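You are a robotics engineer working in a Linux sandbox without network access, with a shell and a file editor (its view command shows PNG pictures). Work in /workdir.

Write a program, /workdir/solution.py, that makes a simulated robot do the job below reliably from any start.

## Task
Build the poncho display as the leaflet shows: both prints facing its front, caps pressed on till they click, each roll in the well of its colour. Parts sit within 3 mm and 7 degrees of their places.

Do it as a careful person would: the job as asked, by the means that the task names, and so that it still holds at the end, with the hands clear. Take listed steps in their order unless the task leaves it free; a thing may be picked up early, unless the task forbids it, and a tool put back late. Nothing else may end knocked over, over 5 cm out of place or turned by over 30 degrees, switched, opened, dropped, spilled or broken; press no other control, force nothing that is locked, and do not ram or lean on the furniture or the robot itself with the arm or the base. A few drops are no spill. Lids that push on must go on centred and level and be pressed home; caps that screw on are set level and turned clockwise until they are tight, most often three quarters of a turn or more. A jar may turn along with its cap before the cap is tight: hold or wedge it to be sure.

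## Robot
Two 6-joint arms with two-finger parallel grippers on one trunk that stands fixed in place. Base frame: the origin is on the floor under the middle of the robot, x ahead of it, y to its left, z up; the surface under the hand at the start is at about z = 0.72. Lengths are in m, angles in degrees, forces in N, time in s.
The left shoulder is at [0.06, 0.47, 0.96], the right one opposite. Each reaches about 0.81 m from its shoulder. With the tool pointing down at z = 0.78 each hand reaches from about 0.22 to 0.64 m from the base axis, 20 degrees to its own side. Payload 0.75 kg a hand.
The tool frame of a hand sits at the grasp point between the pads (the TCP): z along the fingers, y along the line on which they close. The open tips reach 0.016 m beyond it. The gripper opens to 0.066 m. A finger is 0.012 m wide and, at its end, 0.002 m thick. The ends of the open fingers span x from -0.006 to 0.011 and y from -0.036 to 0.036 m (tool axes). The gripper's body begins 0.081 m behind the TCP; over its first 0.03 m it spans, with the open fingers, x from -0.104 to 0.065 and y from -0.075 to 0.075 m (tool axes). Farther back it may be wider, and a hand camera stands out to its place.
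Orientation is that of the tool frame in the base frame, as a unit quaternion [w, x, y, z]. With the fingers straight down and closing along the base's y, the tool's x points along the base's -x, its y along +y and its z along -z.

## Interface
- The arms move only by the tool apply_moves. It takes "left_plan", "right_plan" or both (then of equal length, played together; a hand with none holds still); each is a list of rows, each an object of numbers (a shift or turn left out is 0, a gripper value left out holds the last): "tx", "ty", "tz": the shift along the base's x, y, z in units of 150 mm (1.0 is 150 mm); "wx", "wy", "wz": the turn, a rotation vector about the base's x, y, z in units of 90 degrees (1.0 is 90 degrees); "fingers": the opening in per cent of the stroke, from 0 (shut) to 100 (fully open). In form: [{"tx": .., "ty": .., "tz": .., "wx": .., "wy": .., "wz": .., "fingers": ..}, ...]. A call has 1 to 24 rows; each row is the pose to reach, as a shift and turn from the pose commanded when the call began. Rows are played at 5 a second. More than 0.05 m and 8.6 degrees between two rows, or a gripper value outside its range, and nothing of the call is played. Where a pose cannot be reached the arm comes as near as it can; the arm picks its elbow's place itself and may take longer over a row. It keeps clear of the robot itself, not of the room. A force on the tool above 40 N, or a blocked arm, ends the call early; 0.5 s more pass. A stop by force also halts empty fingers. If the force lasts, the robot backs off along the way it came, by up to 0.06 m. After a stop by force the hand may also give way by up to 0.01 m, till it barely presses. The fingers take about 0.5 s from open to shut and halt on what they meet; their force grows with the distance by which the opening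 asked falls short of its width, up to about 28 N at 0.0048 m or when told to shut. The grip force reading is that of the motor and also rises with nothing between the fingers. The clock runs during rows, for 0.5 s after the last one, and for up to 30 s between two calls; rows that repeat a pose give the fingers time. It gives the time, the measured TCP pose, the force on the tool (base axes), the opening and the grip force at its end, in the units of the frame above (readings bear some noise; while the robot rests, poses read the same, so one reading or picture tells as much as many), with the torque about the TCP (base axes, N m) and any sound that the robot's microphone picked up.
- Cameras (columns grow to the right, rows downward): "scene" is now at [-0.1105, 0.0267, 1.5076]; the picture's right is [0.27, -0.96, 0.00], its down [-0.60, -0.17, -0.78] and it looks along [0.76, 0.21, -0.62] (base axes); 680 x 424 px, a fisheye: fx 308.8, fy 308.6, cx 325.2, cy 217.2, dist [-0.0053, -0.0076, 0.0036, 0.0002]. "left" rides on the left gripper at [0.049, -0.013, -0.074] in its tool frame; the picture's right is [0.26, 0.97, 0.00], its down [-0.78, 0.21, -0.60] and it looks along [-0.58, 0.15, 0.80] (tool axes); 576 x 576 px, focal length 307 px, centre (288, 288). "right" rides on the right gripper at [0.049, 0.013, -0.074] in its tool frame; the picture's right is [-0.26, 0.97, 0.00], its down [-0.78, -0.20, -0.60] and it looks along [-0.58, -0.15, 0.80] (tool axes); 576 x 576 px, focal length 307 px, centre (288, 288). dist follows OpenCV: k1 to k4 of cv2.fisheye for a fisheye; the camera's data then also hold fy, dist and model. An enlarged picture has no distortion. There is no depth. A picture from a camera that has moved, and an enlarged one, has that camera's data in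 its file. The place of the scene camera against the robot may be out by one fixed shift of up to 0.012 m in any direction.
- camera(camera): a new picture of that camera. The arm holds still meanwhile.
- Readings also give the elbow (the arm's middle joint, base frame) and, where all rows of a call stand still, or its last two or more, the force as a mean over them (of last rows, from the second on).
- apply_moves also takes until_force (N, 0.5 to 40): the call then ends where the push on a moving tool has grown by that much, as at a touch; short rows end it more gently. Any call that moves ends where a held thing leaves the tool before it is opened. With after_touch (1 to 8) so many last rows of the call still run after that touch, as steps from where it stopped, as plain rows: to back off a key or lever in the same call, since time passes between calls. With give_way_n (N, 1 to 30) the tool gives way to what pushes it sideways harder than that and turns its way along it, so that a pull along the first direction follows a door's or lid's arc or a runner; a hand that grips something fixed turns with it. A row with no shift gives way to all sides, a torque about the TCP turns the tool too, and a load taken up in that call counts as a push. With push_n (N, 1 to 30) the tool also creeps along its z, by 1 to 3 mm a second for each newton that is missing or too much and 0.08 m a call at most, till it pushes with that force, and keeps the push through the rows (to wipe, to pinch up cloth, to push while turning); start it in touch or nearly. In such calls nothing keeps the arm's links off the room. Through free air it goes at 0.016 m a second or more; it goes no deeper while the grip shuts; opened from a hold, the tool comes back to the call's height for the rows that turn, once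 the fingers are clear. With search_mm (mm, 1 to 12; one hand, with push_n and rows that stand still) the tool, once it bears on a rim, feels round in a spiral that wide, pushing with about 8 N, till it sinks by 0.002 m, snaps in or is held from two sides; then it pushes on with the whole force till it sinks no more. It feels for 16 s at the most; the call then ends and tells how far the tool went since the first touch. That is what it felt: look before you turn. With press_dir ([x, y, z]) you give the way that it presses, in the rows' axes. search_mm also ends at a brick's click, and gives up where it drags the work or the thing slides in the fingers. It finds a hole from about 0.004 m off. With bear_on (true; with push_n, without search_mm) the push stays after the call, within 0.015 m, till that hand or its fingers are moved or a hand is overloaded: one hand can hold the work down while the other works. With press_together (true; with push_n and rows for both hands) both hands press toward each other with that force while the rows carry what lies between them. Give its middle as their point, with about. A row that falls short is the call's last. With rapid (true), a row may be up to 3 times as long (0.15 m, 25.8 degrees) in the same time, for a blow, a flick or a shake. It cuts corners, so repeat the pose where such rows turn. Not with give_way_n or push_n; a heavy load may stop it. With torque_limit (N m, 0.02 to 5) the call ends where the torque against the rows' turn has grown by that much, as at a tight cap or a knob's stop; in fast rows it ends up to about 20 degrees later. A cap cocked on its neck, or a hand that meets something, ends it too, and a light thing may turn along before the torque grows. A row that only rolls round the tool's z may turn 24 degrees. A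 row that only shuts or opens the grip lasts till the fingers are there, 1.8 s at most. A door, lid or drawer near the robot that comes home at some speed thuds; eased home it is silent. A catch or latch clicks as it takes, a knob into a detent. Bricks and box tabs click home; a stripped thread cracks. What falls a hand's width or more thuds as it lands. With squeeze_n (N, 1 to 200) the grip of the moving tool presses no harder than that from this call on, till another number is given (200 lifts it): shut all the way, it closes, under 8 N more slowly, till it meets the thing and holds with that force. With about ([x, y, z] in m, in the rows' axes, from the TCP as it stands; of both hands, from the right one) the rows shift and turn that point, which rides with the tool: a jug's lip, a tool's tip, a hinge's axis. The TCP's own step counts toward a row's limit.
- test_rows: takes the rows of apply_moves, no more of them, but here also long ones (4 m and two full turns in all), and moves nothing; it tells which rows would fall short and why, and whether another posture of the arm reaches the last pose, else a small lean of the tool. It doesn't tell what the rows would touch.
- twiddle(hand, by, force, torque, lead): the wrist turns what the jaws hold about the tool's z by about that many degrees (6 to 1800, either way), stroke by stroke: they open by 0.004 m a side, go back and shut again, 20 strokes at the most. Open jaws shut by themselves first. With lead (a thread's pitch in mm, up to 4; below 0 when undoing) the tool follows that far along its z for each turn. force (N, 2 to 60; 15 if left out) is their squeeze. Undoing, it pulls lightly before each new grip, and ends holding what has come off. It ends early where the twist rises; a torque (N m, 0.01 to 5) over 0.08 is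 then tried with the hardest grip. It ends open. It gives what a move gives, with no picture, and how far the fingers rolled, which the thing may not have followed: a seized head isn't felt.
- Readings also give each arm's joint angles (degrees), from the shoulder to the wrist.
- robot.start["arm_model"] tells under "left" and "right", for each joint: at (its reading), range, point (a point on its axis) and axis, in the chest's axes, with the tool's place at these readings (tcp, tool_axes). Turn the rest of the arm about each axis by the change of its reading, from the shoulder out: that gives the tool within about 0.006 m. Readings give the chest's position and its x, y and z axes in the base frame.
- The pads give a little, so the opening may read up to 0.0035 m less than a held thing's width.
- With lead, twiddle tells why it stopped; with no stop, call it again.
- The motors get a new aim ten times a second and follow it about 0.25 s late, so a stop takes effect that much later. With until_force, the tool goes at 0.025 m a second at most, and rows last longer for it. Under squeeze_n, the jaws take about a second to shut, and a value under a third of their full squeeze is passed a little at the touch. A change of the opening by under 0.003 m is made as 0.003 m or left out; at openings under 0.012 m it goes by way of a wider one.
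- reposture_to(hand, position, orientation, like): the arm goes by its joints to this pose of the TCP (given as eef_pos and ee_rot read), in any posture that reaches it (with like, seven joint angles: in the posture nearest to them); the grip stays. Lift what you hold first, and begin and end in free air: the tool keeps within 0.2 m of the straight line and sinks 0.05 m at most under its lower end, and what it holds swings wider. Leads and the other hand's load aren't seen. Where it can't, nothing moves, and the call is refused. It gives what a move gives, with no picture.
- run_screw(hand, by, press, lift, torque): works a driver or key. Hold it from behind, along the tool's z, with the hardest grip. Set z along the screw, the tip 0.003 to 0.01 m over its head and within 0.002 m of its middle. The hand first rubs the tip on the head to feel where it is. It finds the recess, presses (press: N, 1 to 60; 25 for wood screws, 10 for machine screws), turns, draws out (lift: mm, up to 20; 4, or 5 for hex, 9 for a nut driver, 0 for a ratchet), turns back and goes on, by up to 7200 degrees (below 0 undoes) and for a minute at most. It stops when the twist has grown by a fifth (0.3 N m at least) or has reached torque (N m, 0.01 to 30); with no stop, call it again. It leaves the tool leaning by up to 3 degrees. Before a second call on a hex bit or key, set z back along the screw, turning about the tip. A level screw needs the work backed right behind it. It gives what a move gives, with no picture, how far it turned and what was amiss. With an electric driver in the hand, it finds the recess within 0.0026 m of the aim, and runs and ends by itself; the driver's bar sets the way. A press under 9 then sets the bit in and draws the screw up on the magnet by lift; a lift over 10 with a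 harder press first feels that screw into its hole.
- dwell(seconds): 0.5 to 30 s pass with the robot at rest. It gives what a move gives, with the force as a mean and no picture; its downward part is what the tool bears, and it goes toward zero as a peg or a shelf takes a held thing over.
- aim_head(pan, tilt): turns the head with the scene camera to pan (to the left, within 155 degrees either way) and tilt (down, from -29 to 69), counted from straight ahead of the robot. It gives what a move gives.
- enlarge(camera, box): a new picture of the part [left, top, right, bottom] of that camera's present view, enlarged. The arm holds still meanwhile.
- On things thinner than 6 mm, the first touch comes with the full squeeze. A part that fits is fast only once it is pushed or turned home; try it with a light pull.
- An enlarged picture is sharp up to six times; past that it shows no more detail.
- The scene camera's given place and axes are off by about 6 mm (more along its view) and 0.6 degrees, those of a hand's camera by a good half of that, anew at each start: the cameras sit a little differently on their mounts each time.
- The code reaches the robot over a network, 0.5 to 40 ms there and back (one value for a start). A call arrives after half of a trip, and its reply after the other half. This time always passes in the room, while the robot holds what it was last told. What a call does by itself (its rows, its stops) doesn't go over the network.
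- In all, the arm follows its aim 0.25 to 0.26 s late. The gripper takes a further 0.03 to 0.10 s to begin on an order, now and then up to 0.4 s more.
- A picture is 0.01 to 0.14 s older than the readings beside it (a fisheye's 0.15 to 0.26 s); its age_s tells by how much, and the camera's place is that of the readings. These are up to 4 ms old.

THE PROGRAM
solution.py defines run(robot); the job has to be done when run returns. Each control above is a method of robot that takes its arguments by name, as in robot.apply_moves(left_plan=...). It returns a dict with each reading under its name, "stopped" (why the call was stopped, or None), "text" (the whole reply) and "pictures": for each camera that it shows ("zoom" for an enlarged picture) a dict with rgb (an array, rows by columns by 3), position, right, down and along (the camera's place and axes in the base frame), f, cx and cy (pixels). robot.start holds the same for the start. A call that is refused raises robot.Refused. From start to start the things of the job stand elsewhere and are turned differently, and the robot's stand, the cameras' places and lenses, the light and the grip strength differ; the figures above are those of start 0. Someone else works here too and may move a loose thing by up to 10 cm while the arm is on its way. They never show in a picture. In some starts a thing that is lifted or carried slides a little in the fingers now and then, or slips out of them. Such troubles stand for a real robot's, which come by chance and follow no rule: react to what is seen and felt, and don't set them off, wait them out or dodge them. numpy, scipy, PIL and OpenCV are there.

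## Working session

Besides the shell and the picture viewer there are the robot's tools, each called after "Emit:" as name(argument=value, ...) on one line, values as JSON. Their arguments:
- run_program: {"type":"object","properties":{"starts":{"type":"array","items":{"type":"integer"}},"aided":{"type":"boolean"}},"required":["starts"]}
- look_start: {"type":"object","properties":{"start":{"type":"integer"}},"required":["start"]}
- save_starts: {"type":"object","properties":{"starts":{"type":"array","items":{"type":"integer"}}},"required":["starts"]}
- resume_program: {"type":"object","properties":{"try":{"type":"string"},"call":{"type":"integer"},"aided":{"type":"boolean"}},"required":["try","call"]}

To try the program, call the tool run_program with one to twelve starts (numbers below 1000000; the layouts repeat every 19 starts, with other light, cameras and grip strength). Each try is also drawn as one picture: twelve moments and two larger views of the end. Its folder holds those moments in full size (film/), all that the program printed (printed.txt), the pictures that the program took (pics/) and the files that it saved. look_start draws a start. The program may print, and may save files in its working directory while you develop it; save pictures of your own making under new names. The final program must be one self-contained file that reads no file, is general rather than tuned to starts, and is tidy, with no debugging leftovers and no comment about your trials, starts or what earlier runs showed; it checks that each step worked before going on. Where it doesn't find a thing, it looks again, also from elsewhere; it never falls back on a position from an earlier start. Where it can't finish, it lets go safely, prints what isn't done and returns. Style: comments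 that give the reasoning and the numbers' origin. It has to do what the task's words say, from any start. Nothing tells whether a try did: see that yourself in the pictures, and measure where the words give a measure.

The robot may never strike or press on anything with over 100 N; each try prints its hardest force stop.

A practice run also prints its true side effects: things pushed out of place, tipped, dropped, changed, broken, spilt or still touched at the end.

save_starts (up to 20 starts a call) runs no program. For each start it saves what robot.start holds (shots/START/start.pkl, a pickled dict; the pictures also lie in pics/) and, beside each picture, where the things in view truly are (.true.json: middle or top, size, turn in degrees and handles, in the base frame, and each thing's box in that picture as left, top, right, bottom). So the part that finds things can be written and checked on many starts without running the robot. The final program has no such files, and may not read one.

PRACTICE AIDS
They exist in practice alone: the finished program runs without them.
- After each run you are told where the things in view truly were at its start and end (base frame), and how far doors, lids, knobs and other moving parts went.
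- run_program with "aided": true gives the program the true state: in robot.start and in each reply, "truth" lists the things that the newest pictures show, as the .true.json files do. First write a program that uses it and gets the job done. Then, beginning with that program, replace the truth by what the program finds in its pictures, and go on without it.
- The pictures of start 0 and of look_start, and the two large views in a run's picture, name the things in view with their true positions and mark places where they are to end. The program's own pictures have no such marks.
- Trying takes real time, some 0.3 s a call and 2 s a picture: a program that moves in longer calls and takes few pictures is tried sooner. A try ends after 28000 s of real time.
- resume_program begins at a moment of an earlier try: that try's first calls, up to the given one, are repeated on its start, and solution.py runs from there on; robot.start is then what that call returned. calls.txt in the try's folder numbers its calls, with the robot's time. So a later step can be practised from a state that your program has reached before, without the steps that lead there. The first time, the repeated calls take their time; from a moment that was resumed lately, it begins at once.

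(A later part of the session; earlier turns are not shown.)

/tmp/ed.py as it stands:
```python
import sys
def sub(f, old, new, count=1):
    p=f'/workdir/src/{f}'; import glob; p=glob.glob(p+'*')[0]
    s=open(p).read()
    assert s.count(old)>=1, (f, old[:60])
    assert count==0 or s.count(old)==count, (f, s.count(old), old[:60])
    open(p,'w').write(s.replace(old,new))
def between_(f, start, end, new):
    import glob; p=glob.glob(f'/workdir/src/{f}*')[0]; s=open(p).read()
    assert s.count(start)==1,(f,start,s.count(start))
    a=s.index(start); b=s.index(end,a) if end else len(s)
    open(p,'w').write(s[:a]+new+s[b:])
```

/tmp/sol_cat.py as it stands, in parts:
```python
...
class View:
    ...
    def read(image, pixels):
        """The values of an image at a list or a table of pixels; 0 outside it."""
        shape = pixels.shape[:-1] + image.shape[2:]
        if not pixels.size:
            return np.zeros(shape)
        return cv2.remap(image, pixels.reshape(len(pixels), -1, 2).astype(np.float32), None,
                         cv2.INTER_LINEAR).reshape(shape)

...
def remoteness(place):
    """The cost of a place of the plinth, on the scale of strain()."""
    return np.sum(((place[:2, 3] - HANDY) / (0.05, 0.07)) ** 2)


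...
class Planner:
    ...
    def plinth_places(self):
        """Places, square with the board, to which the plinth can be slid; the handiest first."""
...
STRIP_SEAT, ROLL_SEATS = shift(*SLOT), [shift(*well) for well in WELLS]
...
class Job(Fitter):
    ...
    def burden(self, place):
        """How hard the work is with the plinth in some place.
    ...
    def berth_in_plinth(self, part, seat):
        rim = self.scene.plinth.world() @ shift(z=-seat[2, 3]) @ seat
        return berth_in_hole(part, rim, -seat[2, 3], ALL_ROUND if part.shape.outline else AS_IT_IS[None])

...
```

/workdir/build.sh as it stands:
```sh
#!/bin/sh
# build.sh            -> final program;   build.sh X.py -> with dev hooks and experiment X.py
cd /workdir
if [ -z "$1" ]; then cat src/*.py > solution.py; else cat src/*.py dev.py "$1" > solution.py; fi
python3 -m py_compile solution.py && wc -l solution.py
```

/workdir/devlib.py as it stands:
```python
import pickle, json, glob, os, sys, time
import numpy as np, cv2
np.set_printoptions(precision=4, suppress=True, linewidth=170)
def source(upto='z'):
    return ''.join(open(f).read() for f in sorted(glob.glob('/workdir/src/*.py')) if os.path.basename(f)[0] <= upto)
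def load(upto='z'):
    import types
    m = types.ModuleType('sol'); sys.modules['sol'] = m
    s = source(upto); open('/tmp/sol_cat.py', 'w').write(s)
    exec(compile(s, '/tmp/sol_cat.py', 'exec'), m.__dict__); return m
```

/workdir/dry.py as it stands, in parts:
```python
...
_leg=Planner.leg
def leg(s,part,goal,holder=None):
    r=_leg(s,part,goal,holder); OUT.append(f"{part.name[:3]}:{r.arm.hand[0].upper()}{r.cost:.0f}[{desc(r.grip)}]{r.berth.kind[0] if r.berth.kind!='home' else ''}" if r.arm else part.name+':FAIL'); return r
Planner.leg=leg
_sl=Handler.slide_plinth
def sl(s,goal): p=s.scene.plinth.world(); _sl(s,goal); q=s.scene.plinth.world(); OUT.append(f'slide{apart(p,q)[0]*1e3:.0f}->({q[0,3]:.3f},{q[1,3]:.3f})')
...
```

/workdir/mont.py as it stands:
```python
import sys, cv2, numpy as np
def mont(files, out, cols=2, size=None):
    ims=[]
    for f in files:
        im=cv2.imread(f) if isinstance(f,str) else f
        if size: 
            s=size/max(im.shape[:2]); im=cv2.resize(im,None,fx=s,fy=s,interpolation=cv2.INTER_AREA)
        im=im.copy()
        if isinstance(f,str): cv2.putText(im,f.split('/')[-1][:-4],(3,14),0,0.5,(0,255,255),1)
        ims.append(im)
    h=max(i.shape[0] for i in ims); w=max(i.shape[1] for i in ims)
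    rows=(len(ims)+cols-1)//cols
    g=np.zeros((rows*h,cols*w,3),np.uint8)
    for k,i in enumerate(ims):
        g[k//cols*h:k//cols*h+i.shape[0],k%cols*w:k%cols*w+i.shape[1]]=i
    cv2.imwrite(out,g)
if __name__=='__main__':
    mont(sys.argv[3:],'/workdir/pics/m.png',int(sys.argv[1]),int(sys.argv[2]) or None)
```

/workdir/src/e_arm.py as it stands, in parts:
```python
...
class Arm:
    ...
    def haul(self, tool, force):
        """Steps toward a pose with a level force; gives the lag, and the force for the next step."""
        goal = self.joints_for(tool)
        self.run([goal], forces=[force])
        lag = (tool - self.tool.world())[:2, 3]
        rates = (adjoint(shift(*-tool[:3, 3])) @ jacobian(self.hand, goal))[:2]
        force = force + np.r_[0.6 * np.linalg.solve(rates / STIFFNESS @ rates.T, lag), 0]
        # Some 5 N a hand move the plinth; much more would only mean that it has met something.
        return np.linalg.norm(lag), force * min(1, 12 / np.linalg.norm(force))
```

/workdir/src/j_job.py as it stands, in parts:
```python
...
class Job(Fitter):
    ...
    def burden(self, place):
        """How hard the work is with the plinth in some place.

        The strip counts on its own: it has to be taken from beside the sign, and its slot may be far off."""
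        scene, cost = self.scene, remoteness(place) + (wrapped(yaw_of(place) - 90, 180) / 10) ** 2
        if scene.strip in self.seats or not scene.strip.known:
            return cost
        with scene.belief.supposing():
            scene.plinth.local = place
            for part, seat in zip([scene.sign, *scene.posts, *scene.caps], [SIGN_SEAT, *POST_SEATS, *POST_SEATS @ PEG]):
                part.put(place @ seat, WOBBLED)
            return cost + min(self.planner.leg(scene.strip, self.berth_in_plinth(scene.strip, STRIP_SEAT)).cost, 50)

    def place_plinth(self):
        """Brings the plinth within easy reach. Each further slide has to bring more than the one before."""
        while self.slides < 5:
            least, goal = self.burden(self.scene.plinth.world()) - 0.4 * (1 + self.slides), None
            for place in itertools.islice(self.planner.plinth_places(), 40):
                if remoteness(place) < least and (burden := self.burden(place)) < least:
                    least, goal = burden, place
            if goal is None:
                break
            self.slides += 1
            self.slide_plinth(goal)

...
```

```bash
cd /workdir; cat > /tmp/e1.py <<'E'
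import sys; sys.path.insert(0,'/tmp')
from ed import *
sub('j_', """            return cost + min(self.planner.leg(scene.strip, self.berth_in_plinth(scene.strip, STRIP_SEAT)).cost, 50)
""", """            leg = self.planner.leg(scene.strip, self.berth_in_plinth(scene.strip, STRIP_SEAT))
        # Up to 9 is what two easy grips cost.
        return cost + 0.3 * np.clip(leg.cost - 9, 0, 80)
""")
sub('j_', """            for place in itertools.islice(self.planner.plinth_places(), 40):
                if remoteness(place) < least and (burden := self.burden(place)) < least:
                    least, goal = burden, place
""", """            for place in self.planner.plinth_places():
                if remoteness(place) > least:
                    break
                if (burden := self.burden(place)) < least:
                    least, goal = burden, place
""")
sub('e_', "force * min(1, 12 / np.linalg.norm(force))", "force * 12 / max(np.linalg.norm(force), 12)")
E
python3 /tmp/e1.py; ./build.sh
python3 - <<'E'
s=open('/workdir/dry.py').read()
s=s.replace("r=_leg(s,part,goal,holder); OUT.append(","r=_leg(s,part,goal,holder)\n    if sys._getframe(1).f_code.co_name!='bring': return r\n    OUT.append(")
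open('/workdir/dry.py','w').write(s)
E
(python3 dry.py 14 0 2 3 6 11 17 7 1 > /tmp/d1.txt 2>&1 &  python3 dry.py 4 8 18 12 5 9 10 13 15 16 > /tmp/d2.txt 2>&1; wait); cut -c1-900 /tmp/d1.txt /tmp/d2.txt | uniq
```

```text
2376 solution.py
The display is built.
14 sim 747s cpu 80s slide55->(0.529,0.073) pos:R5[x0 z130 l60]r pos:L0[x0 z90 l60] pos:R0[x0 z90 l37] sig:R10[x0 z120 l11]s sig:R2[x-67 z120 l55r] cap:R8[x1 z19 l0]r cap:L3[x-2 z22 l30] cap:R2[x-0 z21 l20] str:L22[x-53 z33 l33r]s str:L5[x80 z33 l33] slide57->(0.494,0.028) ora:L11[x0 z75 l28]r ora:R7[x-1 z76 l70] red:L6[x0 z62 l28]r red:R2[x-0 z75 l64] yel:L10[x0 z87 l64] gre:L8[x0 z87 l40] blu:L4[x0 z75 l52] pur:L1[x0 z62 l40]
The display is built.
0 sim 657s cpu 55s slide21->(0.475,-0.003) pos:R2[x0 z145 l60] pos:R0[x0 z70 l49] sig:R4[x-23 z120 l22] cap:R6[x-4 z21 l50] cap:R1[x1 z20 l10] str:R8[x0 z33 l0]s str:R2[x-53 z33 l44r] yel:L9[x0 z62 l0]r yel:R5[x0 z87 l40] ora:L7[x0 z62 l0]r ora:R3[x0 z75 l52] red:L5[x0 z62 l0]r red:R1[x0 z62 l40] gre:L8[x0 z87 l40] blu:L4[x0 z75 l52] pur:L1[x0 z62 l40]
The display is built.
2 sim 680s cpu 65s slide50->(0.428,0.001) pos:R1[x0 z145 l60] pos:R0[x0 z110 l25] sig:R1[x-23 z120 l22] cap:R5[x3 z22 l40] cap:R1[x0 z20 l10] str:R7[x0 z33 l0]s str:R1[x-27 z33 l44r] yel:L5[x0 z62 l0]r yel:R1[x-0 z75 l40] ora:L5[x0 z62 l0]r ora:R1[x0 z75 l52] red:L5[x0 z62 l0]r red:R1[x-0 z75 l40] gre:L1[x0 z75 l40] blu:L1[x0 z75 l52] pur:L1[x0 z62 l40]
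The display is built.
3 sim 679s cpu 64s slide38->(0.473,0.019) pos:R3[x0 z145 l72r] pos:R1[x0 z110 l25] sig:R6[x-22 z120 l0]s sig:R1[x-45 z120 l33r] cap:R8[x2 z19 l0]r cap:L3[x-0 z21 l20] cap:R1[x1 z20 l10] str:R11[x27 z33 l11]s str:R2[x-53 z33 l44r] ora:L7[x0 z62 l28]r ora:R3[x0 z75 l52] red:L5[x0 z62 l40]r red:R1[x0 z62 l40] yel:L8[x0 z87 l64] gre:L5[x0 z75 l40] blu:L3[x0 z75 l52] pur:L1[x0 z62 l40]
The display is built.
6 sim 680s cpu 63s slide76->(0.430,-0.000) pos:R1[x0 z145 l60] pos:R0[x0 z110 l25] sig:R1[x-22 z120 l22] cap:R5[x-7 z19 l40r] cap:R1[x0 z20 l10] str:R7[x0 z33 l0]s str:R1[x-27 z33 l44r] yel:L5[x0 z62 l0]r yel:R1[x0 z75 l40] ora:L5[x0 z62 l0]r ora:R1[x0 z75 l52] red:L5[x0 z62 l0]r red:R1[x0 z75 l40] gre:L1[x0 z75 l40] blu:L1[x0 z75 l52] pur:L1[x0 z62 l40]
The display is built.
11 sim 683s cpu 69s slide28->(0.475,-0.003) pos:R2[x0 z145 l72r] pos:R0[x0 z90 l25] sig:R4[x-23 z120 l22] cap:R12[x1 z19 l0]r cap:L7[x0 z19 l40r] cap:R1[x1 z20 l10] str:R8[x0 z33 l0]s str:R2[x-53 z33 l44r] yel:L9[x0 z62 l0]r yel:R5[x0 z87 l40] ora:L7[x0 z62 l0]r ora:R3[x0 z75 l52] red:L5[x0 z62 l0]r red:R1[x0 z62 l40] gre:L8[x0 z87 l40] blu:L4[x0 z75 l52] pur:L1[x0 z62 l40]
The display is built.
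17 sim 679s cpu 53s slide57->(0.432,-0.001) pos:R1[x0 z130 l60r] pos:R0[x0 z90 l25] sig:R1[x-45 z120 l22r] cap:R7[x2 z19 l40r] cap:R1[x-1 z20 l10] str:R7[x27 z33 l11r]s str:R1[x-27 z33 l44r] yel:L5[x0 z62 l0]r yel:R1[x0 z75 l40] ora:L6[x0 z75 l40r]r ora:R1[x0 z75 l52] red:L5[x0 z62 l0]r red:R1[x0 z62 l40] gre:L2[x0 z75 l40] blu:L1[x0 z75 l52] pur:L1[x0 z62 l40]
The display is built.
7 sim 605s cpu 35s slide71->(0.430,0.073) pos:R4[x0 z70 l49]r pos:L0[x0 z70 l60] pos:R1[x0 z110 l25] sig:R4[x68 z120 l55r] cap:R6[x2 z18 l0]r cap:L1[x-1 z20 l10] cap:R2[x-0 z21 l20] str:L2[x0 z33 l0] pur:L0[x0 z62 l52] blu:L2[x0 z87 l28] gre:L2[x0 z87 l28] yel:L2[x0 z62 l15] ora:L2[x0 z75 l52] red:L1[x0 z62 l52]
The display is built.
1 sim 601s cpu 33s slide84->(0.440,0.024) pos:R4[x0 z70 l49]r pos:L0[x0 z70 l60] pos:R1[x0 z110 l25] sig:R3[x68 z120 l44r] cap:R9[x2 z19 l0]r cap:L3[x3 z19 l10r] cap:R1[x-0 z21 l20] str:L3[x-27 z33 l0] pur:L1[x0 z75 l52] blu:L2[x0 z87 l28] gre:L2[x0 z87 l28] yel:L2[x0 z87 l28] ora:L2[x0 z75 l64] red:L2[x0 z62 l64]
The display is built.
4 sim 626s cpu 41s slide69->(0.483,-0.007) pos:R5[x0 z70 l49]r pos:L0[x0 z90 l49] pos:R0[x0 z70 l60] sig:R4[x68 z120 l55r] cap:R10[x-2 z22 l30]r cap:L2[x-0 z21 l20] cap:R2[x-0 z21 l20] str:R4[x27 z33 l11r] pur:L4[x0 z62 l28]r pur:R0[x0 z62 l40] blu:L2[x0 z75 l40] gre:L2[x0 z75 l40] yel:L2[x0 z87 l28] ora:L4[x0 z75 l52] red:L1[x0 z75 l76]
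The display is built.
8 sim 607s cpu 40s slide61->(0.490,-0.000) pos:R5[x0 z90 l49]r pos:L0[x-0 z70 l49] pos:R0[x0 z110 l25] sig:R5[x68 z120 l55r] cap:R12[x2 z19 l0]r cap:L6[x-4 z19 l30r] cap:R2[x0 z21 l20] str:L4[x-27 z33 l11r] pur:L4[x0 z87 l64] blu:L2[x0 z75 l40] gre:L2[x0 z75 l40] yel:L2[x0 z87 l28] ora:L2[x0 z75 l64] red:L1[x0 z75 l76]
The display is built.
18 sim 675s cpu 43s slide50->(0.549,-0.076) slide71->(0.478,-0.075) pos:R5[x0 z70 l49]r pos:L0[x0 z90 l49] pos:R0[x0 z70 l60] sig:R3[x68 z120 l55r] cap:R7[x-5 z21 l50] cap:R1[x1 z20 l10] str:R2[x0 z33 l0] blu:L4[x0 z62 l15]r blu:R0[x-0 z62 l28] pur:L5[x0 z62 l28]r pur:R1[x0 z62 l52] gre:L3[x0 z75 l40] yel:L2[x0 z75 l40] ora:L4[x0 z62 l28] red:L1[x0 z75 l76]
The display is built.
12 sim 602s cpu 41s slide117->(0.431,-0.017) pos:R4[x0 z70 l49]r pos:L0[x-0 z90 l25] pos:R0[x0 z70 l60] sig:R2[x68 z120 l44r] cap:R8[x4 z19 l10r]r cap:L1[x1 z20 l10] cap:R1[x1 z20 l10] str:R3[x27 z33 l0] pur:L3[x0 z75 l52] blu:L2[x0 z75 l40] gre:L2[x0 z87 l28] yel:L2[x0 z87 l28] ora:L4[x0 z87 l64] red:L2[x0 z62 l64]
The display is built.
5 sim 561s cpu 44s pos:R4[x0 z70 l49]r pos:L0[x-0 z70 l49] pos:R0[x0 z90 l25] sig:R2[x68 z120 l44r] cap:R7[x0 z20 l10]r cap:L1[x-0 z20 l10] cap:R1[x0 z20 l10] str:R2[x27 z33 l0] pur:L2[x0 z75 l64r] blu:L2[x0 z75 l40] gre:L2[x0 z87 l28] yel:L2[x0 z87 l28] ora:L3[x0 z75 l64] red:L2[x0 z62 l64]
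The display is built.
9 sim 575s cpu 42s pos:R4[x0 z70 l49]r pos:L0[x0 z70 l60] pos:R0[x0 z90 l25] sig:R3[x68 z120 l44r] cap:R7[x-0 z19 l0]r cap:L2[x1 z20 l10] cap:R1[x-1 z20 l10] str:L2[x-27 z33 l0] pur:L1[x0 z75 l64r] blu:L2[x0 z75 l40] gre:L2[x0 z87 l28] yel:L2[x0 z87 l28] ora:L2[x0 z75 l64] red:L2[x0 z62 l64]
The display is built.
10 sim 555s cpu 44s pos:R4[x0 z70 l49]r pos:L0[x0 z70 l60] pos:R0[x0 z110 l25] sig:R3[x68 z120 l44r] cap:R7[x1 z20 l10]r cap:L2[x-0 z21 l20] cap:R1[x-1 z20 l10] str:L1[x0 z33 l0] pur:L0[x0 z62 l40] blu:L2[x0 z87 l28] gre:L2[x0 z87 l28] yel:L2[x0 z62 l15] ora:L3[x0 z75 l52] red:L2[x0 z62 l52]
The display is built.
13 sim 571s cpu 44s pos:R4[x0 z70 l49]r pos:L0[x-0 z70 l60] pos:R0[x0 z90 l25] sig:R2[x68 z120 l44r] cap:R8[x-1 z20 l10]r cap:L3[x5 z20 l20r] cap:R1[x-1 z20 l10] str:R2[x27 z33 l0] pur:L2[x0 z75 l64r] blu:L1[x0 z75 l40] gre:L2[x0 z87 l28] yel:L2[x0 z87 l28] ora:L2[x0 z75 l64] red:L2[x0 z75 l76]
The display is built.
15 sim 610s cpu 42s slide48->(0.430,-0.001) pos:R4[x0 z70 l49]r pos:L0[x0 z70 l49] pos:R0[x0 z70 l49] sig:R2[x68 z120 l44r] cap:R7[x-2 z19 l10r]r cap:L2[x-0 z19 l10r] cap:R1[x-1 z20 l10] str:R2[x27 z33 l0] pur:L1[x0 z75 l64r] blu:L2[x0 z75 l40] gre:L2[x0 z87 l28] yel:L2[x0 z87 l28] ora:L3[x0 z75 l64] red:L2[x0 z62 l64]
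The display is built.
16 sim 607s cpu 48s slide63->(0.443,-0.002) pos:R4[x0 z70 l49]r pos:L0[x-0 z70 l60] pos:R1[x0 z110 l25] sig:R2[x67 z120 l44r] cap:R10[x2 z19 l0]r cap:L5[x-0 z21 l20] cap:R1[x1 z20 l10] str:L3[x-27 z33 l0] pur:L1[x0 z75 l64r] blu:L2[x0 z75 l40] gre:L2[x0 z87 l28] yel:L2[x0 z87 l28] ora:L2[x0 z75 l64] red:L2[x0 z75 l76]
```

```bash
cd /workdir; cat x3.py; ./build.sh x3.py; rm -rf src_015; cp -r src src_015; free -m
```

```text
2489 solution.py
               total        used        free      shared  buff/cache   available
Mem:            3984         339        3550          13         319        3645
Swap:              0           0           0
```

Emit:
run_program(starts=[52,41,45,56,38,40,44,49,55,42,46,50])

```text
start 52: the program ran to its end; ended at 1067 s after 653 calls; force stops 0; side effects: none; picture: runs/015_start52/film.png
truly, at the start (base frame, m): display plinth middle [0.567, 0.033, 0.749], turned 70.0 degrees; display sign middle [0.509, -0.172, 0.797], turned -180.0 degrees; shelf strip middle [0.389, 0.048, 0.749], turned -90.0 degrees; grooved post middle [0.584, -0.252, 0.812], turned -180.0 degrees; grooved post middle [0.499, -0.252, 0.812], turned -180.0 degrees; red poncho roll middle [0.404, 0.288, 0.776], turned -90.0 degrees; orange poncho roll middle [0.584, 0.288, 0.776], turned -90.0 degrees; yellow poncho roll middle [0.494, 0.288, 0.776], turned -90.0 degrees; green poncho roll middle [0.403, 0.378, 0.776], turned -90.0 degrees; blue poncho roll middle [0.583, 0.378, 0.776], turned -90.0 degrees; purple poncho roll middle [0.493, 0.378, 0.776], turned -90.0 degrees; drop cap middle [0.39, -0.221, 0.746], turned -77.0 degrees; drop cap middle [0.39, -0.287, 0.746], turned -46.0 degrees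; grey parts board middle [0.504, 0.048, 0.733], turned -90.0 degrees
truly, at the end (base frame, m): display plinth middle [0.5, 0.033, 0.749], turned 90.0 degrees; display sign middle [0.45, 0.032, 0.837], turned 91.0 degrees; shelf strip middle [0.558, 0.032, 0.777], turned 90.0 degrees; grooved post middle [0.451, -0.107, 0.832], turned 90.0 degrees; grooved post middle [0.449, 0.173, 0.832], turned -89.0 degrees; red poncho roll middle [0.512, -0.092, 0.796], turned 84.0 degrees; orange poncho roll middle [0.513, -0.041, 0.796], turned -180.0 degrees; yellow poncho roll middle [0.511, 0.009, 0.796], turned 165.0 degrees; green poncho roll middle [0.512, 0.058, 0.796], turned 124.0 degrees; blue poncho roll middle [0.511, 0.108, 0.796], turned -135.0 degrees; purple poncho roll middle [0.511, 0.157, 0.796], turned 105.0 degrees; drop cap middle [0.449, 0.175, 0.924], turned -137.0 degrees; drop cap middle [0.451, -0.109, 0.925], turned 105.0 degrees
fit_strip: the left hand stopped 30 mm short
fit_roll: the left arm has no free way
The display is built.

start 41: the program ran to its end; ended at 840 s after 484 calls; force stops 0; side effects: none; picture: runs/015_start41/film.png
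truly, at the start (base frame, m): display plinth middle [0.487, 0.055, 0.749], turned 75.0 degrees; display sign middle [0.452, -0.18, 0.797], turned 178.0 degrees; shelf strip middle [0.339, 0.044, 0.749], turned -92.0 degrees; grooved post middle [0.525, -0.263, 0.812], turned 178.0 degrees; grooved post middle [0.44, -0.26, 0.812], turned 178.0 degrees; red poncho roll middle [0.362, 0.283, 0.776], turned -92.0 degrees; orange poncho roll middle [0.542, 0.277, 0.776], turned -92.0 degrees; yellow poncho roll middle [0.452, 0.28, 0.776], turned -92.0 degrees; green poncho roll middle [0.365, 0.373, 0.776], turned -92.0 degrees; blue poncho roll middle [0.545, 0.367, 0.776], turned -92.0 degrees; purple poncho roll middle [0.455, 0.37, 0.776], turned -92.0 degrees; drop cap middle [0.365, -0.217, 0.746], turned -81.0 degrees; drop cap middle [0.343, -0.312, 0.746], turned 88.0 degrees; grey parts board middle [0.454, 0.04, 0.733], turned -92.0 degrees; poncho display leaflet middle [0.777, 0.077, 0.853], turned -95.0 degrees
truly, at the end (base frame, m): display plinth middle [0.472, 0.004, 0.749], turned 92.0 degrees; display sign middle [0.422, 0.002, 0.837], turned 92.0 degrees; shelf strip middle [0.53, 0.007, 0.777], turned 92.0 degrees; grooved post middle [0.428, -0.138, 0.832], turned 93.0 degrees; grooved post middle [0.416, 0.142, 0.832], turned -87.0 degrees; red poncho roll middle [0.489, -0.12, 0.796], turned -75.0 degrees; orange poncho roll middle [0.487, -0.069, 0.796], turned -157.0 degrees; yellow poncho roll middle [0.485, -0.021, 0.796], turned 146.0 degrees; green poncho roll middle [0.482, 0.03, 0.796], turned 121.0 degrees; blue poncho roll middle [0.481, 0.079, 0.796], turned -120.0 degrees; purple poncho roll middle [0.48, 0.129, 0.796],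 turned 107.0 degrees; drop cap middle [0.416, 0.144, 0.924], turned -125.0 degrees; drop cap middle [0.428, -0.14, 0.924], turned 31.0 degrees
The display is built.

start 45: the program ran to its end; ended at 800 s after 495 calls; force stops 0; side effects: none; picture: runs/015_start45/film.png
truly, at the start (base frame, m): display plinth middle [0.486, 0.116, 0.749], turned -60.0 degrees; display sign middle [0.444, -0.127, 0.797], turned 180.0 degrees; shelf strip middle [0.325, 0.093, 0.749], turned -90.0 degrees; grooved post middle [0.519, -0.208, 0.812], turned 180.0 degrees; grooved post middle [0.434, -0.207, 0.812], turned 180.0 degrees; red poncho roll middle [0.341, 0.333, 0.776], turned -90.0 degrees; orange poncho roll middle [0.521, 0.332, 0.776], turned -90.0 degrees; yellow poncho roll middle [0.431, 0.333, 0.776], turned -90.0 degrees; green poncho roll middle [0.341, 0.423, 0.776], turned -90.0 degrees; blue poncho roll middle [0.521, 0.422, 0.776], turned -90.0 degrees; purple poncho roll middle [0.431, 0.423, 0.776], turned -90.0 degrees; drop cap middle [0.347, -0.164, 0.746], turned 73.0 degrees; drop cap middle [0.338, -0.262, 0.746], turned 90.0 degrees; grey parts board middle [0.44, 0.093, 0.733], turned -90.0 degrees
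truly, at the end (base frame, m): display plinth middle [0.441, 0.07, 0.749], turned -88.0 degrees; display sign middle [0.491, 0.073, 0.837], turned -88.0 degrees; shelf strip middle [0.383, 0.068, 0.777], turned -88.0 degrees; grooved post middle [0.486, 0.212, 0.832], turned -88.0 degrees; grooved post middle [0.495, -0.068, 0.832], turned 92.0 degrees; red poncho roll middle [0.424, 0.194, 0.796], turned -28.0 degrees; orange poncho roll middle [0.427, 0.144, 0.796], turned -58.0 degrees; yellow poncho roll middle [0.429, 0.094, 0.796], turned 152.0 degrees; green poncho roll middle [0.431, 0.044, 0.796], turned 110.0 degrees; blue poncho roll middle [0.433, -0.006, 0.796], turned 167.0 degrees; purple poncho roll middle [0.434, -0.055, 0.796], turned -25.0 degrees; drop cap middle [0.486, 0.214, 0.924], turned 91.0 degrees; drop cap middle [0.495, -0.07, 0.924], turned -133.0 degrees
The display is built.

start 56: the program ran to its end; ended at 874 s after 518 calls; force stops 0; side effects: none; picture: runs/015_start56/film.png
truly, at the start (base frame, m): display plinth middle [0.599, -0.077, 0.749], turned -94.0 degrees; display sign middle [0.493, -0.33, 0.797], turned -180.0 degrees; shelf strip middle [0.373, -0.11, 0.749], turned -90.0 degrees; grooved post middle [0.568, -0.41, 0.812], turned -180.0 degrees; grooved post middle [0.483, -0.41, 0.812], turned -180.0 degrees; red poncho roll middle [0.388, 0.13, 0.776], turned -90.0 degrees; orange poncho roll middle [0.568, 0.13, 0.776], turned -90.0 degrees; yellow poncho roll middle [0.478, 0.13, 0.776], turned -90.0 degrees; green poncho roll middle [0.388, 0.22, 0.776], turned -90.0 degrees; blue poncho roll middle [0.568, 0.22, 0.776], turned -90.0 degrees; purple poncho roll middle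 [0.478, 0.22, 0.776], turned -90.0 degrees; drop cap middle [0.388, -0.395, 0.746], turned 90.0 degrees; drop cap middle [0.386, -0.454, 0.746], turned 89.0 degrees; grey parts board middle [0.488, -0.11, 0.733], turned -90.0 degrees
truly, at the end (base frame, m): display plinth middle [0.484, -0.074, 0.749], turned -92.0 degrees; display sign middle [0.534, -0.075, 0.837], turned -92.0 degrees; shelf strip middle [0.426, -0.071, 0.777], turned -92.0 degrees; grooved post middle [0.539, 0.064, 0.832], turned -92.0 degrees; grooved post middle [0.529, -0.215, 0.832], turned 87.0 degrees; red poncho roll middle [0.477, 0.051, 0.796], turned -62.0 degrees; orange poncho roll middle [0.475, 0.001, 0.796], turned -77.0 degrees; yellow poncho roll middle [0.474, -0.049, 0.796], turned -47.0 degrees; green poncho roll middle [0.472, -0.099, 0.796], turned -167.0 degrees; blue poncho roll middle [0.47, -0.148, 0.796], turned -107.0 degrees; purple poncho roll middle [0.467, -0.198, 0.796], turned -122.0 degrees; drop cap middle [0.539, 0.066, 0.925], turned 56.0 degrees; drop cap middle [0.528, -0.217, 0.924], turned -48.0 degrees
The display is built.

start 38: the program ran to its end; ended at 881 s after 535 calls; force stops 0; side effects: none; picture: runs/015_start38/film.png
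truly, at the start (base frame, m): display plinth middle [0.493, 0.007, 0.749], turned 82.0 degrees; display sign middle [0.453, -0.233, 0.797], turned 179.0 degrees; shelf strip middle [0.335, -0.012, 0.749], turned -91.0 degrees; grooved post middle [0.527, -0.314, 0.812], turned 179.0 degrees; grooved post middle [0.442, -0.313, 0.812], turned 179.0 degrees; red poncho roll middle [0.353, 0.228, 0.776], turned -91.0 degrees; orange poncho roll middle [0.533, 0.226, 0.776], turned -91.0 degrees; yellow poncho roll middle [0.443, 0.227, 0.776], turned -91.0 degrees; green poncho roll middle [0.355, 0.318, 0.776], turned -91.0 degrees; blue poncho roll middle [0.534, 0.316, 0.776], turned -91.0 degrees; purple poncho roll middle [0.445, 0.317, 0.776], turned -91.0 degrees; drop cap middle [0.347, -0.297, 0.746], turned 89.0 degrees; drop cap middle [0.363, -0.356, 0.746], turned 109.0 degrees; grey parts board middle [0.45, -0.013, 0.733], turned -91.0 degrees
truly, at the end (base frame, m): display plinth middle [0.475, 0.007, 0.749], turned 88.0 degrees; display sign middle [0.425, 0.009, 0.837], turned 87.0 degrees; shelf strip middle [0.533, 0.006, 0.777], turned 88.0 degrees; grooved post middle [0.419, -0.13, 0.832], turned 89.0 degrees; grooved post middle [0.431, 0.149, 0.832], turned -92.0 degrees; red poncho roll middle [0.482, -0.117, 0.796], turned -78.0 degrees; orange poncho roll middle [0.484, -0.067, 0.796], turned -78.0 degrees; yellow poncho roll middle [0.486, -0.018, 0.796], turned 166.0 degrees; green poncho roll middle [0.354, 0.318, 0.776], turned -91.0 degrees; blue poncho roll middle [0.49, 0.081, 0.796], turned -123.0 degrees; purple poncho roll middle [0.492, 0.131, 0.796], turned -78.0 degrees; drop cap middle [0.431, 0.151, 0.924], turned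 57.0 degrees; drop cap middle [0.419, -0.132, 0.925], turned 49.0 degrees
place_plinth: no hand reaches the plinth
fit_roll: no hand can bring the green roll to its place
fit_roll: no hand can bring the green roll to its place
fit_roll: no hand can bring the green roll to its place
fit_roll: no hand can bring the green roll to its place
fit_roll: no hand can bring the green roll to its place
fit_roll: no hand can bring the green roll to its place
fit_roll: no hand can bring the green roll to its place
fit_roll: no hand can bring the green roll to its place
fit_roll: no hand can bring the green roll to its place
fit_roll: no hand can bring the green roll to its place
fit_roll: no hand can bring the green roll to its place
fit_roll: no hand can bring the green roll to its place
Not in place: green roll

start 40: the program ran to its end; ended at 899 s after 499 calls; force stops 0; side effects: none; picture: runs/015_start40/film.png
truly, at the start (base frame, m): display plinth middle [0.456, 0.043, 0.749], turned 84.0 degrees; display sign middle [0.4, -0.208, 0.797], turned 179.0 degrees; shelf strip middle [0.283, 0.014, 0.749], turned -91.0 degrees; grooved post middle [0.474, -0.289, 0.812], turned 179.0 degrees; grooved post middle [0.389, -0.288, 0.812], turned 179.0 degrees; red poncho roll middle [0.301, 0.254, 0.776], turned -91.0 degrees; orange poncho roll middle [0.481, 0.251, 0.776], turned -91.0 degrees; yellow poncho roll middle [0.391, 0.252, 0.776], turned -91.0 degrees; green poncho roll middle [0.302, 0.344, 0.776], turned -91.0 degrees; blue poncho roll middle [0.482, 0.341, 0.776], turned -91.0 degrees; purple poncho roll middle [0.392, 0.342, 0.776], turned -91.0 degrees; drop cap middle [0.307, -0.27, 0.746], turned -47.0 degrees; drop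 cap middle [0.293, -0.341, 0.746], turned 89.0 degrees; grey parts board middle [0.398, 0.012, 0.733], turned -91.0 degrees; poncho display leaflet middle [0.722, 0.005, 0.853], turned -91.0 degrees
truly, at the end (base frame, m): display plinth middle [0.427, 0.002, 0.749], turned 90.0 degrees; display sign middle [0.377, 0.001, 0.837], turned 90.0 degrees; shelf strip middle [0.485, 0.002, 0.777], turned 90.0 degrees; grooved post middle [0.378, -0.139, 0.832], turned 90.0 degrees; grooved post middle [0.376, 0.141, 0.832], turned -90.0 degrees; red poncho roll middle [0.441, -0.122, 0.796], turned 75.0 degrees; orange poncho roll middle [0.439, -0.072, 0.796], turned -75.0 degrees; yellow poncho roll middle [0.44, -0.022, 0.796], turned -47.0 degrees; green poncho roll middle [0.44, 0.026, 0.796], turned 105.0 degrees; blue poncho roll middle [0.439, 0.077, 0.796], turned -106.0 degrees; purple poncho roll middle [0.438, 0.127, 0.796], turned 105.0 degrees; drop cap middle [0.376, 0.143, 0.925], turned -92.0 degrees; drop cap middle [0.378, -0.141, 0.925], turned -166.0 degrees
The display is built.

start 44: the program ran to its end; ended at 891 s after 513 calls; force stops 0; side effects: none; picture: runs/015_start44/film.png
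truly, at the start (base frame, m): display plinth middle [0.496, 0.037, 0.749], turned 104.0 degrees; display sign middle [0.405, -0.21, 0.797], turned -180.0 degrees; shelf strip middle [0.285, 0.01, 0.749], turned -90.0 degrees; grooved post middle [0.48, -0.29, 0.812], turned -180.0 degrees; grooved post middle [0.395, -0.29, 0.812], turned -180.0 degrees; red poncho roll middle [0.3, 0.25, 0.776], turned -90.0 degrees; orange poncho roll middle [0.48, 0.25, 0.776], turned -90.0 degrees; yellow poncho roll middle [0.39, 0.25, 0.776], turned -90.0 degrees; green poncho roll middle [0.3, 0.34, 0.776], turned -90.0 degrees; blue poncho roll middle [0.48, 0.34, 0.776], turned -90.0 degrees; purple poncho roll middle [0.39, 0.34, 0.776], turned -90.0 degrees; drop cap middle [0.3, -0.275, 0.746], turned 90.0 degrees; drop cap middle [0.3, -0.345, 0.746], turned 90.0 degrees; grey parts board middle [0.4, 0.01, 0.733], turned -90.0 degrees
truly, at the end (base frame, m): display plinth middle [0.438, -0.004, 0.749], turned 90.0 degrees; display sign middle [0.388, -0.005, 0.837], turned 90.0 degrees; shelf strip middle [0.496, -0.003, 0.777], turned 90.0 degrees; grooved post middle [0.389, -0.145, 0.832], turned 89.0 degrees; grooved post middle [0.387, 0.136, 0.832], turned -89.0 degrees; red poncho roll middle [0.45, -0.129, 0.796], turned -88.0 degrees; orange poncho roll middle [0.451, -0.078, 0.796], turned 62.0 degrees; yellow poncho roll middle [0.451, -0.03, 0.796], turned 139.0 degrees; green poncho roll middle [0.449, 0.021, 0.796], turned 72.0 degrees; blue poncho roll middle [0.449, 0.071, 0.796], turned -92.0 degrees; purple poncho roll middle [0.449, 0.121, 0.796], turned 121.0 degrees; drop cap middle [0.387, 0.138, 0.924], turned 48.0 degrees; drop cap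 middle [0.389, -0.146, 0.925], turned -166.0 degrees
The display is built.

start 49: the program ran to its end; ended at 894 s after 518 calls; force stops 0; side effects: none; picture: runs/015_start49/film.png
truly, at the start (base frame, m): display plinth middle [0.479, 0.024, 0.749], turned 73.0 degrees; display sign middle [0.453, -0.218, 0.797], turned 179.0 degrees; shelf strip middle [0.335, 0.003, 0.749], turned -91.0 degrees; grooved post middle [0.527, -0.299, 0.812], turned 179.0 degrees; grooved post middle [0.442, -0.298, 0.812], turned 179.0 degrees; red poncho roll middle [0.353, 0.243, 0.776], turned -91.0 degrees; orange poncho roll middle [0.533, 0.241, 0.776], turned -91.0 degrees; yellow poncho roll middle [0.443, 0.242, 0.776], turned -91.0 degrees; green poncho roll middle [0.354, 0.333, 0.776], turned -91.0 degrees; blue poncho roll middle [0.534, 0.331, 0.776], turned -91.0 degrees; purple poncho roll middle [0.444, 0.332, 0.776], turned -91.0 degrees; drop cap middle [0.35, -0.256, 0.746], turned 104.0 degrees; drop cap middle [0.347, -0.352, 0.746], turned 89.0 degrees; grey parts board middle [0.45, 0.002, 0.733], turned -91.0 degrees
truly, at the end (base frame, m): display plinth middle [0.47, -0.008, 0.749], turned 92.0 degrees; display sign middle [0.42, -0.011, 0.837], turned 92.0 degrees; shelf strip middle [0.528, -0.006, 0.777], turned 92.0 degrees; grooved post middle [0.425, -0.15, 0.832], turned 92.0 degrees; grooved post middle [0.414, 0.129, 0.832], turned -88.0 degrees; red poncho roll middle [0.486, -0.132, 0.796], turned 2.0 degrees; orange poncho roll middle [0.485, -0.082, 0.796], turned -73.0 degrees; yellow poncho roll middle [0.482, -0.032, 0.796], turned 31.0 degrees; green poncho roll middle [0.48, 0.017, 0.796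], turned 122.0 degrees; blue poncho roll middle [0.478, 0.067, 0.796], turned -119.0 degrees; purple poncho roll middle [0.478, 0.116, 0.796], turned 122.0 degrees; drop cap middle [0.414, 0.131, 0.924], turned 103.0 degrees; drop cap middle [0.425, -0.152, 0.924], turned -73.0 degrees
The display is built.

start 55: the program ran to its end; ended at 35 s after 66 calls; force stops 0; side effects: none; picture: runs/015_start55/film.png
truly, at the start (base frame, m): display plinth middle [0.489, -0.006, 0.749], turned 109.0 degrees; display sign middle [0.395, -0.22, 0.797], turned 179.0 degrees; shelf strip middle [0.277, 0.001, 0.749], turned -91.0 degrees; grooved post middle [0.469, -0.301, 0.812], turned 179.0 degrees; grooved post middle [0.384, -0.3, 0.812], turned 179.0 degrees; red poncho roll middle [0.295, 0.241, 0.776], turned -91.0 degrees; orange poncho roll middle [0.475, 0.239, 0.776], turned -91.0 degrees; yellow poncho roll middle [0.385, 0.24, 0.776], turned -91.0 degrees; green poncho roll middle [0.296, 0.331, 0.776], turned -91.0 degrees; blue poncho roll middle [0.476, 0.329, 0.776], turned -91.0 degrees; purple poncho roll middle [0.386, 0.33, 0.776], turned -91.0 degrees; drop cap middle [0.289, -0.253, 0.746], turned -174.0 degrees; drop cap middle [0.269, -0.353, 0.746], turned 30.0 degrees; grey parts board middle [0.392, 0.0, 0.733], turned -91.0 degrees
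truly, at the end (base frame, m): display plinth middle [0.489, -0.006, 0.749], turned 109.0 degrees; display sign middle [0.395, -0.22, 0.797], turned 179.0 degrees; shelf strip middle [0.277, 0.001, 0.749], turned -91.0 degrees; grooved post middle [0.469, -0.301, 0.812], turned 179.0 degrees; grooved post middle [0.384, -0.3, 0.812], turned 179.0 degrees; red poncho roll middle [0.295, 0.241, 0.776], turned -91.0 degrees; orange poncho roll middle [0.475, 0.239, 0.776], turned -91.0 degrees; yellow poncho roll middle [0.385, 0.24, 0.776], turned -91.0 degrees; green poncho roll middle [0.296, 0.331, 0.776], turned -91.0 degrees; blue poncho roll middle [0.476, 0.329, 0.776], turned -91.0 degrees; purple poncho roll middle [0.386, 0.33, 0.776], turned -91.0 degrees; drop cap middle [0.289, -0.253, 0.746], turned -174.0 degrees; drop cap middle [0.269, -0.353, 0.746], turned 30.0 degrees
survey: the board is not in view
survey: the board is not in view
survey: the board is not in view
survey: the board is not in view
survey: the board is not in view
survey: the board is not in view
Not in place: sign, red roll, orange roll, yellow roll, green roll, blue roll, purple roll, strip, post, post, cap, cap

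start 42: the program ran to its end; ended at 485 s after 314 calls; force stops 0; side effects: none; picture: runs/015_start42/film.png
truly, at the start (base frame, m): display plinth middle [0.543, -0.042, 0.749], turned -90.0 degrees; display sign middle [0.499, -0.262, 0.797], turned -180.0 degrees; shelf strip middle [0.378, -0.043, 0.749], turned -90.0 degrees; grooved post middle [0.575, -0.342, 0.812], turned -180.0 degrees; grooved post middle [0.49, -0.342, 0.812], turned -180.0 degrees; red poncho roll middle [0.392, 0.197, 0.776], turned -90.0 degrees; orange poncho roll middle [0.572, 0.198, 0.776], turned -90.0 degrees; yellow poncho roll middle [0.482, 0.198, 0.776], turned -90.0 degrees; green poncho roll middle [0.391, 0.287, 0.776], turned -90.0 degrees; blue poncho roll middle [0.571, 0.288, 0.776], turned -90.0 degrees; purple poncho roll middle [0.481, 0.288, 0.776], turned -90.0 degrees; drop cap middle [0.394, -0.327, 0.746], turned 90.0 degrees; drop cap middle [0.395, -0.397, 0.746], turned 90.0 degrees; grey parts board middle [0.493, -0.042, 0.733], turned -90.0 degrees
truly, at the end (base frame, m): display plinth middle [0.489, -0.01, 0.749], turned -89.0 degrees; display sign middle [0.539, -0.008, 0.837], turned -89.0 degrees; shelf strip middle [0.376, -0.041, 0.749], turned -90.0 degrees; grooved post middle [0.536, 0.132, 0.832], turned -89.0 degrees; grooved post middle [0.541, -0.149, 0.832], turned 91.0 degrees; red poncho roll middle [0.39, 0.199, 0.776], turned -90.0 degrees; orange poncho roll middle [0.57, 0.2, 0.776], turned -90.0 degrees; yellow poncho roll middle [0.48, 0.2, 0.776], turned -90.0 degrees; green poncho roll middle [0.39, 0.289, 0.776], turned -90.0 degrees; blue poncho roll middle [0.57, 0.29, 0.776],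 turned -90.0 degrees; purple poncho roll middle [0.48, 0.29, 0.776], turned -90.0 degrees; drop cap middle [0.342, 0.078, 0.746], turned -30.0 degrees; drop cap middle [0.541, -0.151, 0.924], turned -2.0 degrees
fit_cap: no hand can bring the cap to its place
fit_cap: no hand can bring the cap to its place
fit_cap: no hand can bring the cap to its place
fit_cap: no hand can bring the cap to its place
fit_cap: no hand can bring the cap to its place
fit_cap: no hand can bring the cap to its place
fit_cap: no hand can bring the cap to its place
fit_cap: no hand can bring the cap to its place
fit_cap: no hand can bring the cap to its place
fit_cap: no hand can bring the cap to its place
fit_cap: no hand can bring the cap to its place
fit_cap: no hand can bring the cap to its place
Not in place: red roll, orange roll, yellow roll, green roll, blue roll, purple roll, strip, cap

start 46: the program ran to its end; ended at 470 s after 297 calls; force stops 0; side effects: display post1 is still touched; picture: runs/015_start46/film.png
truly, at the start (base frame, m): display plinth middle [0.55, 0.01, 0.749], turned -90.0 degrees; display sign middle [0.505, -0.21, 0.797], turned -180.0 degrees; shelf strip middle [0.385, 0.01, 0.749], turned -90.0 degrees; grooved post middle [0.58, -0.29, 0.812], turned 180.0 degrees; grooved post middle [0.495, -0.29, 0.812], turned 180.0 degrees; red poncho roll middle [0.4, 0.25, 0.776], turned -90.0 degrees; orange poncho roll middle [0.58, 0.25, 0.776], turned -90.0 degrees; yellow poncho roll middle [0.49, 0.25, 0.776], turned -90.0 degrees; green poncho roll middle [0.4, 0.34, 0.776], turned -90.0 degrees; blue poncho roll middle [0.58, 0.34, 0.776], turned -90.0 degrees; purple poncho roll middle [0.49, 0.34, 0.776], turned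 -90.0 degrees; drop cap middle [0.4, -0.275, 0.746], turned 90.0 degrees; drop cap middle [0.41, -0.348, 0.746], turned -33.0 degrees; grey parts board middle [0.5, 0.01, 0.733], turned -90.0 degrees
truly, at the end (base frame, m): display plinth middle [0.492, 0.003, 0.749], turned -88.0 degrees; display sign middle [0.504, -0.211, 0.797], turned 180.0 degrees; shelf strip middle [0.384, 0.009, 0.749], turned -90.0 degrees; grooved post middle [0.544, 0.156, 1.289], turned -89.0 degrees; grooved post middle [0.494, -0.291, 0.812], turned 180.0 degrees; red poncho roll middle [0.399, 0.249, 0.776], turned -90.0 degrees; orange poncho roll middle [0.579, 0.249, 0.776], turned -90.0 degrees; yellow poncho roll middle [0.489, 0.249, 0.776], turned -90.0 degrees; green poncho roll middle [0.399, 0.339, 0.776], turned -90.0 degrees; blue poncho roll middle [0.579, 0.339, 0.776], turned -90.0 degrees; purple poncho roll middle [0.489, 0.339, 0.776], turned -90.0 degrees; drop cap middle [0.399, -0.276, 0.746], turned 90.0 degrees; drop cap middle [0.409, -0.349, 0.746], turned -33.0 degrees; stud press leaflet middle [0.884, 0.245, 1.433], turned -90.0 degrees
fit_post: the post does not sit right
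fit_post: the post does not sit right
fit_post: the post does not sit right
fit_post: the post does not go in
fit_post: there is no room to put down the post
fit_post: no hand can bring the post to its place
withdraw: there is no room to put down the post
withdraw: there is no room to put down the post
withdraw: there is no room to put down the post
withdraw: there is no room to put down the post
withdraw: there is no room to put down the post
withdraw: there is no room to put down the post
withdraw: there is no room to put down the post
withdraw: there is no room to put down the post
withdraw: there is no room to put down the post
withdraw: there is no room to put down the post
withdraw: there is no room to put down the post
withdraw: there is no room to put down the post
Not in place: sign, red roll, orange roll, yellow roll, green roll, blue roll, purple roll, strip, post, post, cap, cap

start 50: the program ran to its end; ended at 810 s after 497 calls; force stops 0; side effects: none; picture: runs/015_start50/film.png
truly, at the start (base frame, m): display plinth middle [0.548, -0.009, 0.749], turned -88.0 degrees; display sign middle [0.45, -0.272, 0.797], turned -179.0 degrees; shelf strip middle [0.327, -0.053, 0.749], turned -89.0 degrees; grooved post middle [0.526, -0.351, 0.812], turned -179.0 degrees; grooved post middle [0.441, -0.352, 0.812], turned -179.0 degrees; red poncho roll middle [0.339, 0.187, 0.776], turned -89.0 degrees; orange poncho roll middle [0.519, 0.189, 0.776], turned -89.0 degrees; yellow poncho roll middle [0.429, 0.188, 0.776], turned -89.0 degrees; green poncho roll middle [0.337, 0.277, 0.776], turned -89.0 degrees; blue poncho roll middle [0.517, 0.279, 0.776], turned -89.0 degrees; purple poncho roll middle [0.427, 0.278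, 0.776], turned -89.0 degrees; drop cap middle [0.329, -0.341, 0.746], turned -7.0 degrees; drop cap middle [0.347, -0.408, 0.746], turned 91.0 degrees; grey parts board middle [0.442, -0.052, 0.733], turned -89.0 degrees
truly, at the end (base frame, m): display plinth middle [0.436, -0.017, 0.749], turned -90.0 degrees; display sign middle [0.486, -0.016, 0.837], turned -90.0 degrees; shelf strip middle [0.378, -0.017, 0.777], turned -90.0 degrees; grooved post middle [0.486, 0.123, 0.832], turned -90.0 degrees; grooved post middle [0.486, -0.157, 0.832], turned 90.0 degrees; red poncho roll middle [0.424, 0.107, 0.796], turned -45.0 degrees; orange poncho roll middle [0.424, 0.057, 0.796], turned -60.0 degrees; yellow poncho roll middle [0.425, 0.007, 0.796], turned -165.0 degrees; green poncho roll middle [0.424, -0.043, 0.796], turned -180.0 degrees; blue poncho roll middle [0.424, -0.093, 0.796], turned -45.0 degrees; purple poncho roll middle [0.424, -0.143, 0.796], turned -31.0 degrees; drop cap middle [0.486, 0.125, 0.924], turned 37.0 degrees; drop cap middle [0.486, -0.159, 0.924], turned 46.0 degrees
The display is built.
```

```bash
cd /workdir; ls runs/015_start55 | head; cat lg.sh; cat rep.py | head -40; head -30 runs/015_start55/dev.txt | cut -c1-200
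```

```text
calls.txt
ck_66_step1.pkl
dev.pkl
dev.txt
film
film.png
pics
printed.txt
solution.py
#!/bin/sh
# lg.sh RUN_START from_call to_call [fits]
awk -v a=$2 -v b=$3 '{ if (match($0,/^\[ *[0-9]+/)) c=substr($0,2,RLENGTH-1)+0; if (c>=a && c<=b) print }' runs/$1/dev.txt | grep -v "^  File\|^    \|^Trace\|^$\|^\^\|^<run_path" | { if [ -z "$4" ]; then grep -v "fit v"; else cat; fi; } | sed 's/ dq \[[^]]*\]//; s/ [0-9.]*s cpu//; s/  */ /g; s/\[ /[/g; s/, /,/g' | cut -c1-170
from devlib import *
from mont import mont
S=load('f'); globals().update({k:v for k,v in S.__dict__.items() if not k.startswith('__')})
class Eye:
    def __init__(s,T): s.T=T
    def world(s): return s.T
def read(run):
    f=open(glob.glob(f'/workdir/runs/{run}*/dev.pkl')[0],'rb'); V={}; F=[]; M=[]
    while True:
        try: e=pickle.load(f)
        except Exception: break
        if e[0]=='view': V[e[1]]=e
        elif e[0]=='fit': F.append(e)
        else: M.append(e)
    return V,F,M
def mkview(e):
    rgb=cv2.imdecode(np.frombuffer(e[4],np.uint8),1)[...,::-1]
    return View(dict(rgb=np.ascontiguousarray(rgb),f=e[5],cx=e[6][0]+.5,cy=e[6][1]+.5),Eye(e[7]))
def covers_of(f): return [(Solid(c.astype(float),p.astype(float)),g) for c,p,g in f[9]]
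def overlay(V,F,no,size=500,crop=False,name=None):
    v=mkview(V[no]); k=size/v.size[0]; box=(0,0,v.size[0])
    fs=[f for f in F if f[1]==no and len(f[8]) and (name is None or name in f[2])]
    if crop and fs:
        p=v.trace(fs[-1][6],fs[-1][8].astype(float))[0]; r=np.ptp(p,axis=0).max()*.6+8; c=(p.min(0)+p.max(0))/2; box=(c[0]-r,c[1]-r,2*r); k=size/box[2]
    A=np.array([[k,0,(.5-box[0])*k-.5],[0,k,(.5-box[1])*k-.5]])
    src=v.rgb if k>=1 else cv2.GaussianBlur(v.rgb,(0,0),.4/k)
    im=cv2.warpAffine(src,A,(size,size),flags=cv2.INTER_LINEAR)
    for f in fs:
        p,n,_=v.trace(f[6],f[8].astype(float)); miss,ok=v.edge_near(p,n,2); ok&=np.abs(miss)<1.3
        for (x,y),o in zip(p@A[:,:2].T+A[:,2],ok): cv2.circle(im,(int(x*16),int(y*16)),14,(0,255,255) if o else (255,0,255),-1,cv2.LINE_AA,4)
    cv2.putText(im,f"v{no} "+' '.join(f"{f[2][:4]}{f[7]:.2f}" for f in fs),(3,14),0,.45,(255,255,0),1)
    return np.ascontiguousarray(im[...,::-1])
if __name__=='__main__':
    # rep.py run cols size v1 v2c run2:v3 ...
    run=sys.argv[1]; V,F,M=read(run); out=[]
    for a in sys.argv[4:]:
        if ':' in a: run,a=a.split(':'); V,F,M=read(run)
        out.append(overlay(V,F,int(a.rstrip('cn')),int(sys.argv[3]),a.endswith('c'),'none' if a.endswith('n') else None))
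    mont(out,'/workdir/pics/m.png',int(sys.argv[2]))
[  0     0s] STEP 1 survey []
[  5     4s] FIND board not found 0.1s cpu
[  8     6s] FIND board not found 0.1s cpu
[ 11     7s] FIND board not found 0.1s cpu
[ 11     7s] TROUBLE Traceback (most recent call last):
  File "solution.py", line 2333, in attempt
    task(*arguments)
    ~~~~^^^^^^^^^^^^
  File "solution.py", line 1664, in survey
    raise Trouble('the board is not in view')
<run_path>.Trouble: the board is not in view

[ 12     8s]    reposture left 0.8s moved [-0.1  0.   0. ]
[ 13     9s]    reposture right 0.8s moved [-0.1 -0.1  0. ]
[ 16    10s] FIND board not found 0.1s cpu
[ 19    11s] FIND board not found 0.1s cpu
[ 22    13s] FIND board not found 0.1s cpu
[ 22    13s] TROUBLE Traceback (most recent call last):
  File "solution.py", line 2333, in attempt
    task(*arguments)
    ~~~~^^^^^^^^^^^^
  File "solution.py", line 1664, in survey
    raise Trouble('the board is not in view')
<run_path>.Trouble: the board is not in view

[ 23    14s]    reposture left 0.9s moved [0. 0. 0.]
[ 24    14s]    reposture right 0.7s moved [-0.1 -0.1  0. ]
[ 27    16s] FIND board not found 0.1s cpu
[ 30    17s] FIND board not found 0.2s cpu
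[ 33    18s] FIND board not found 0.1s cpu
```

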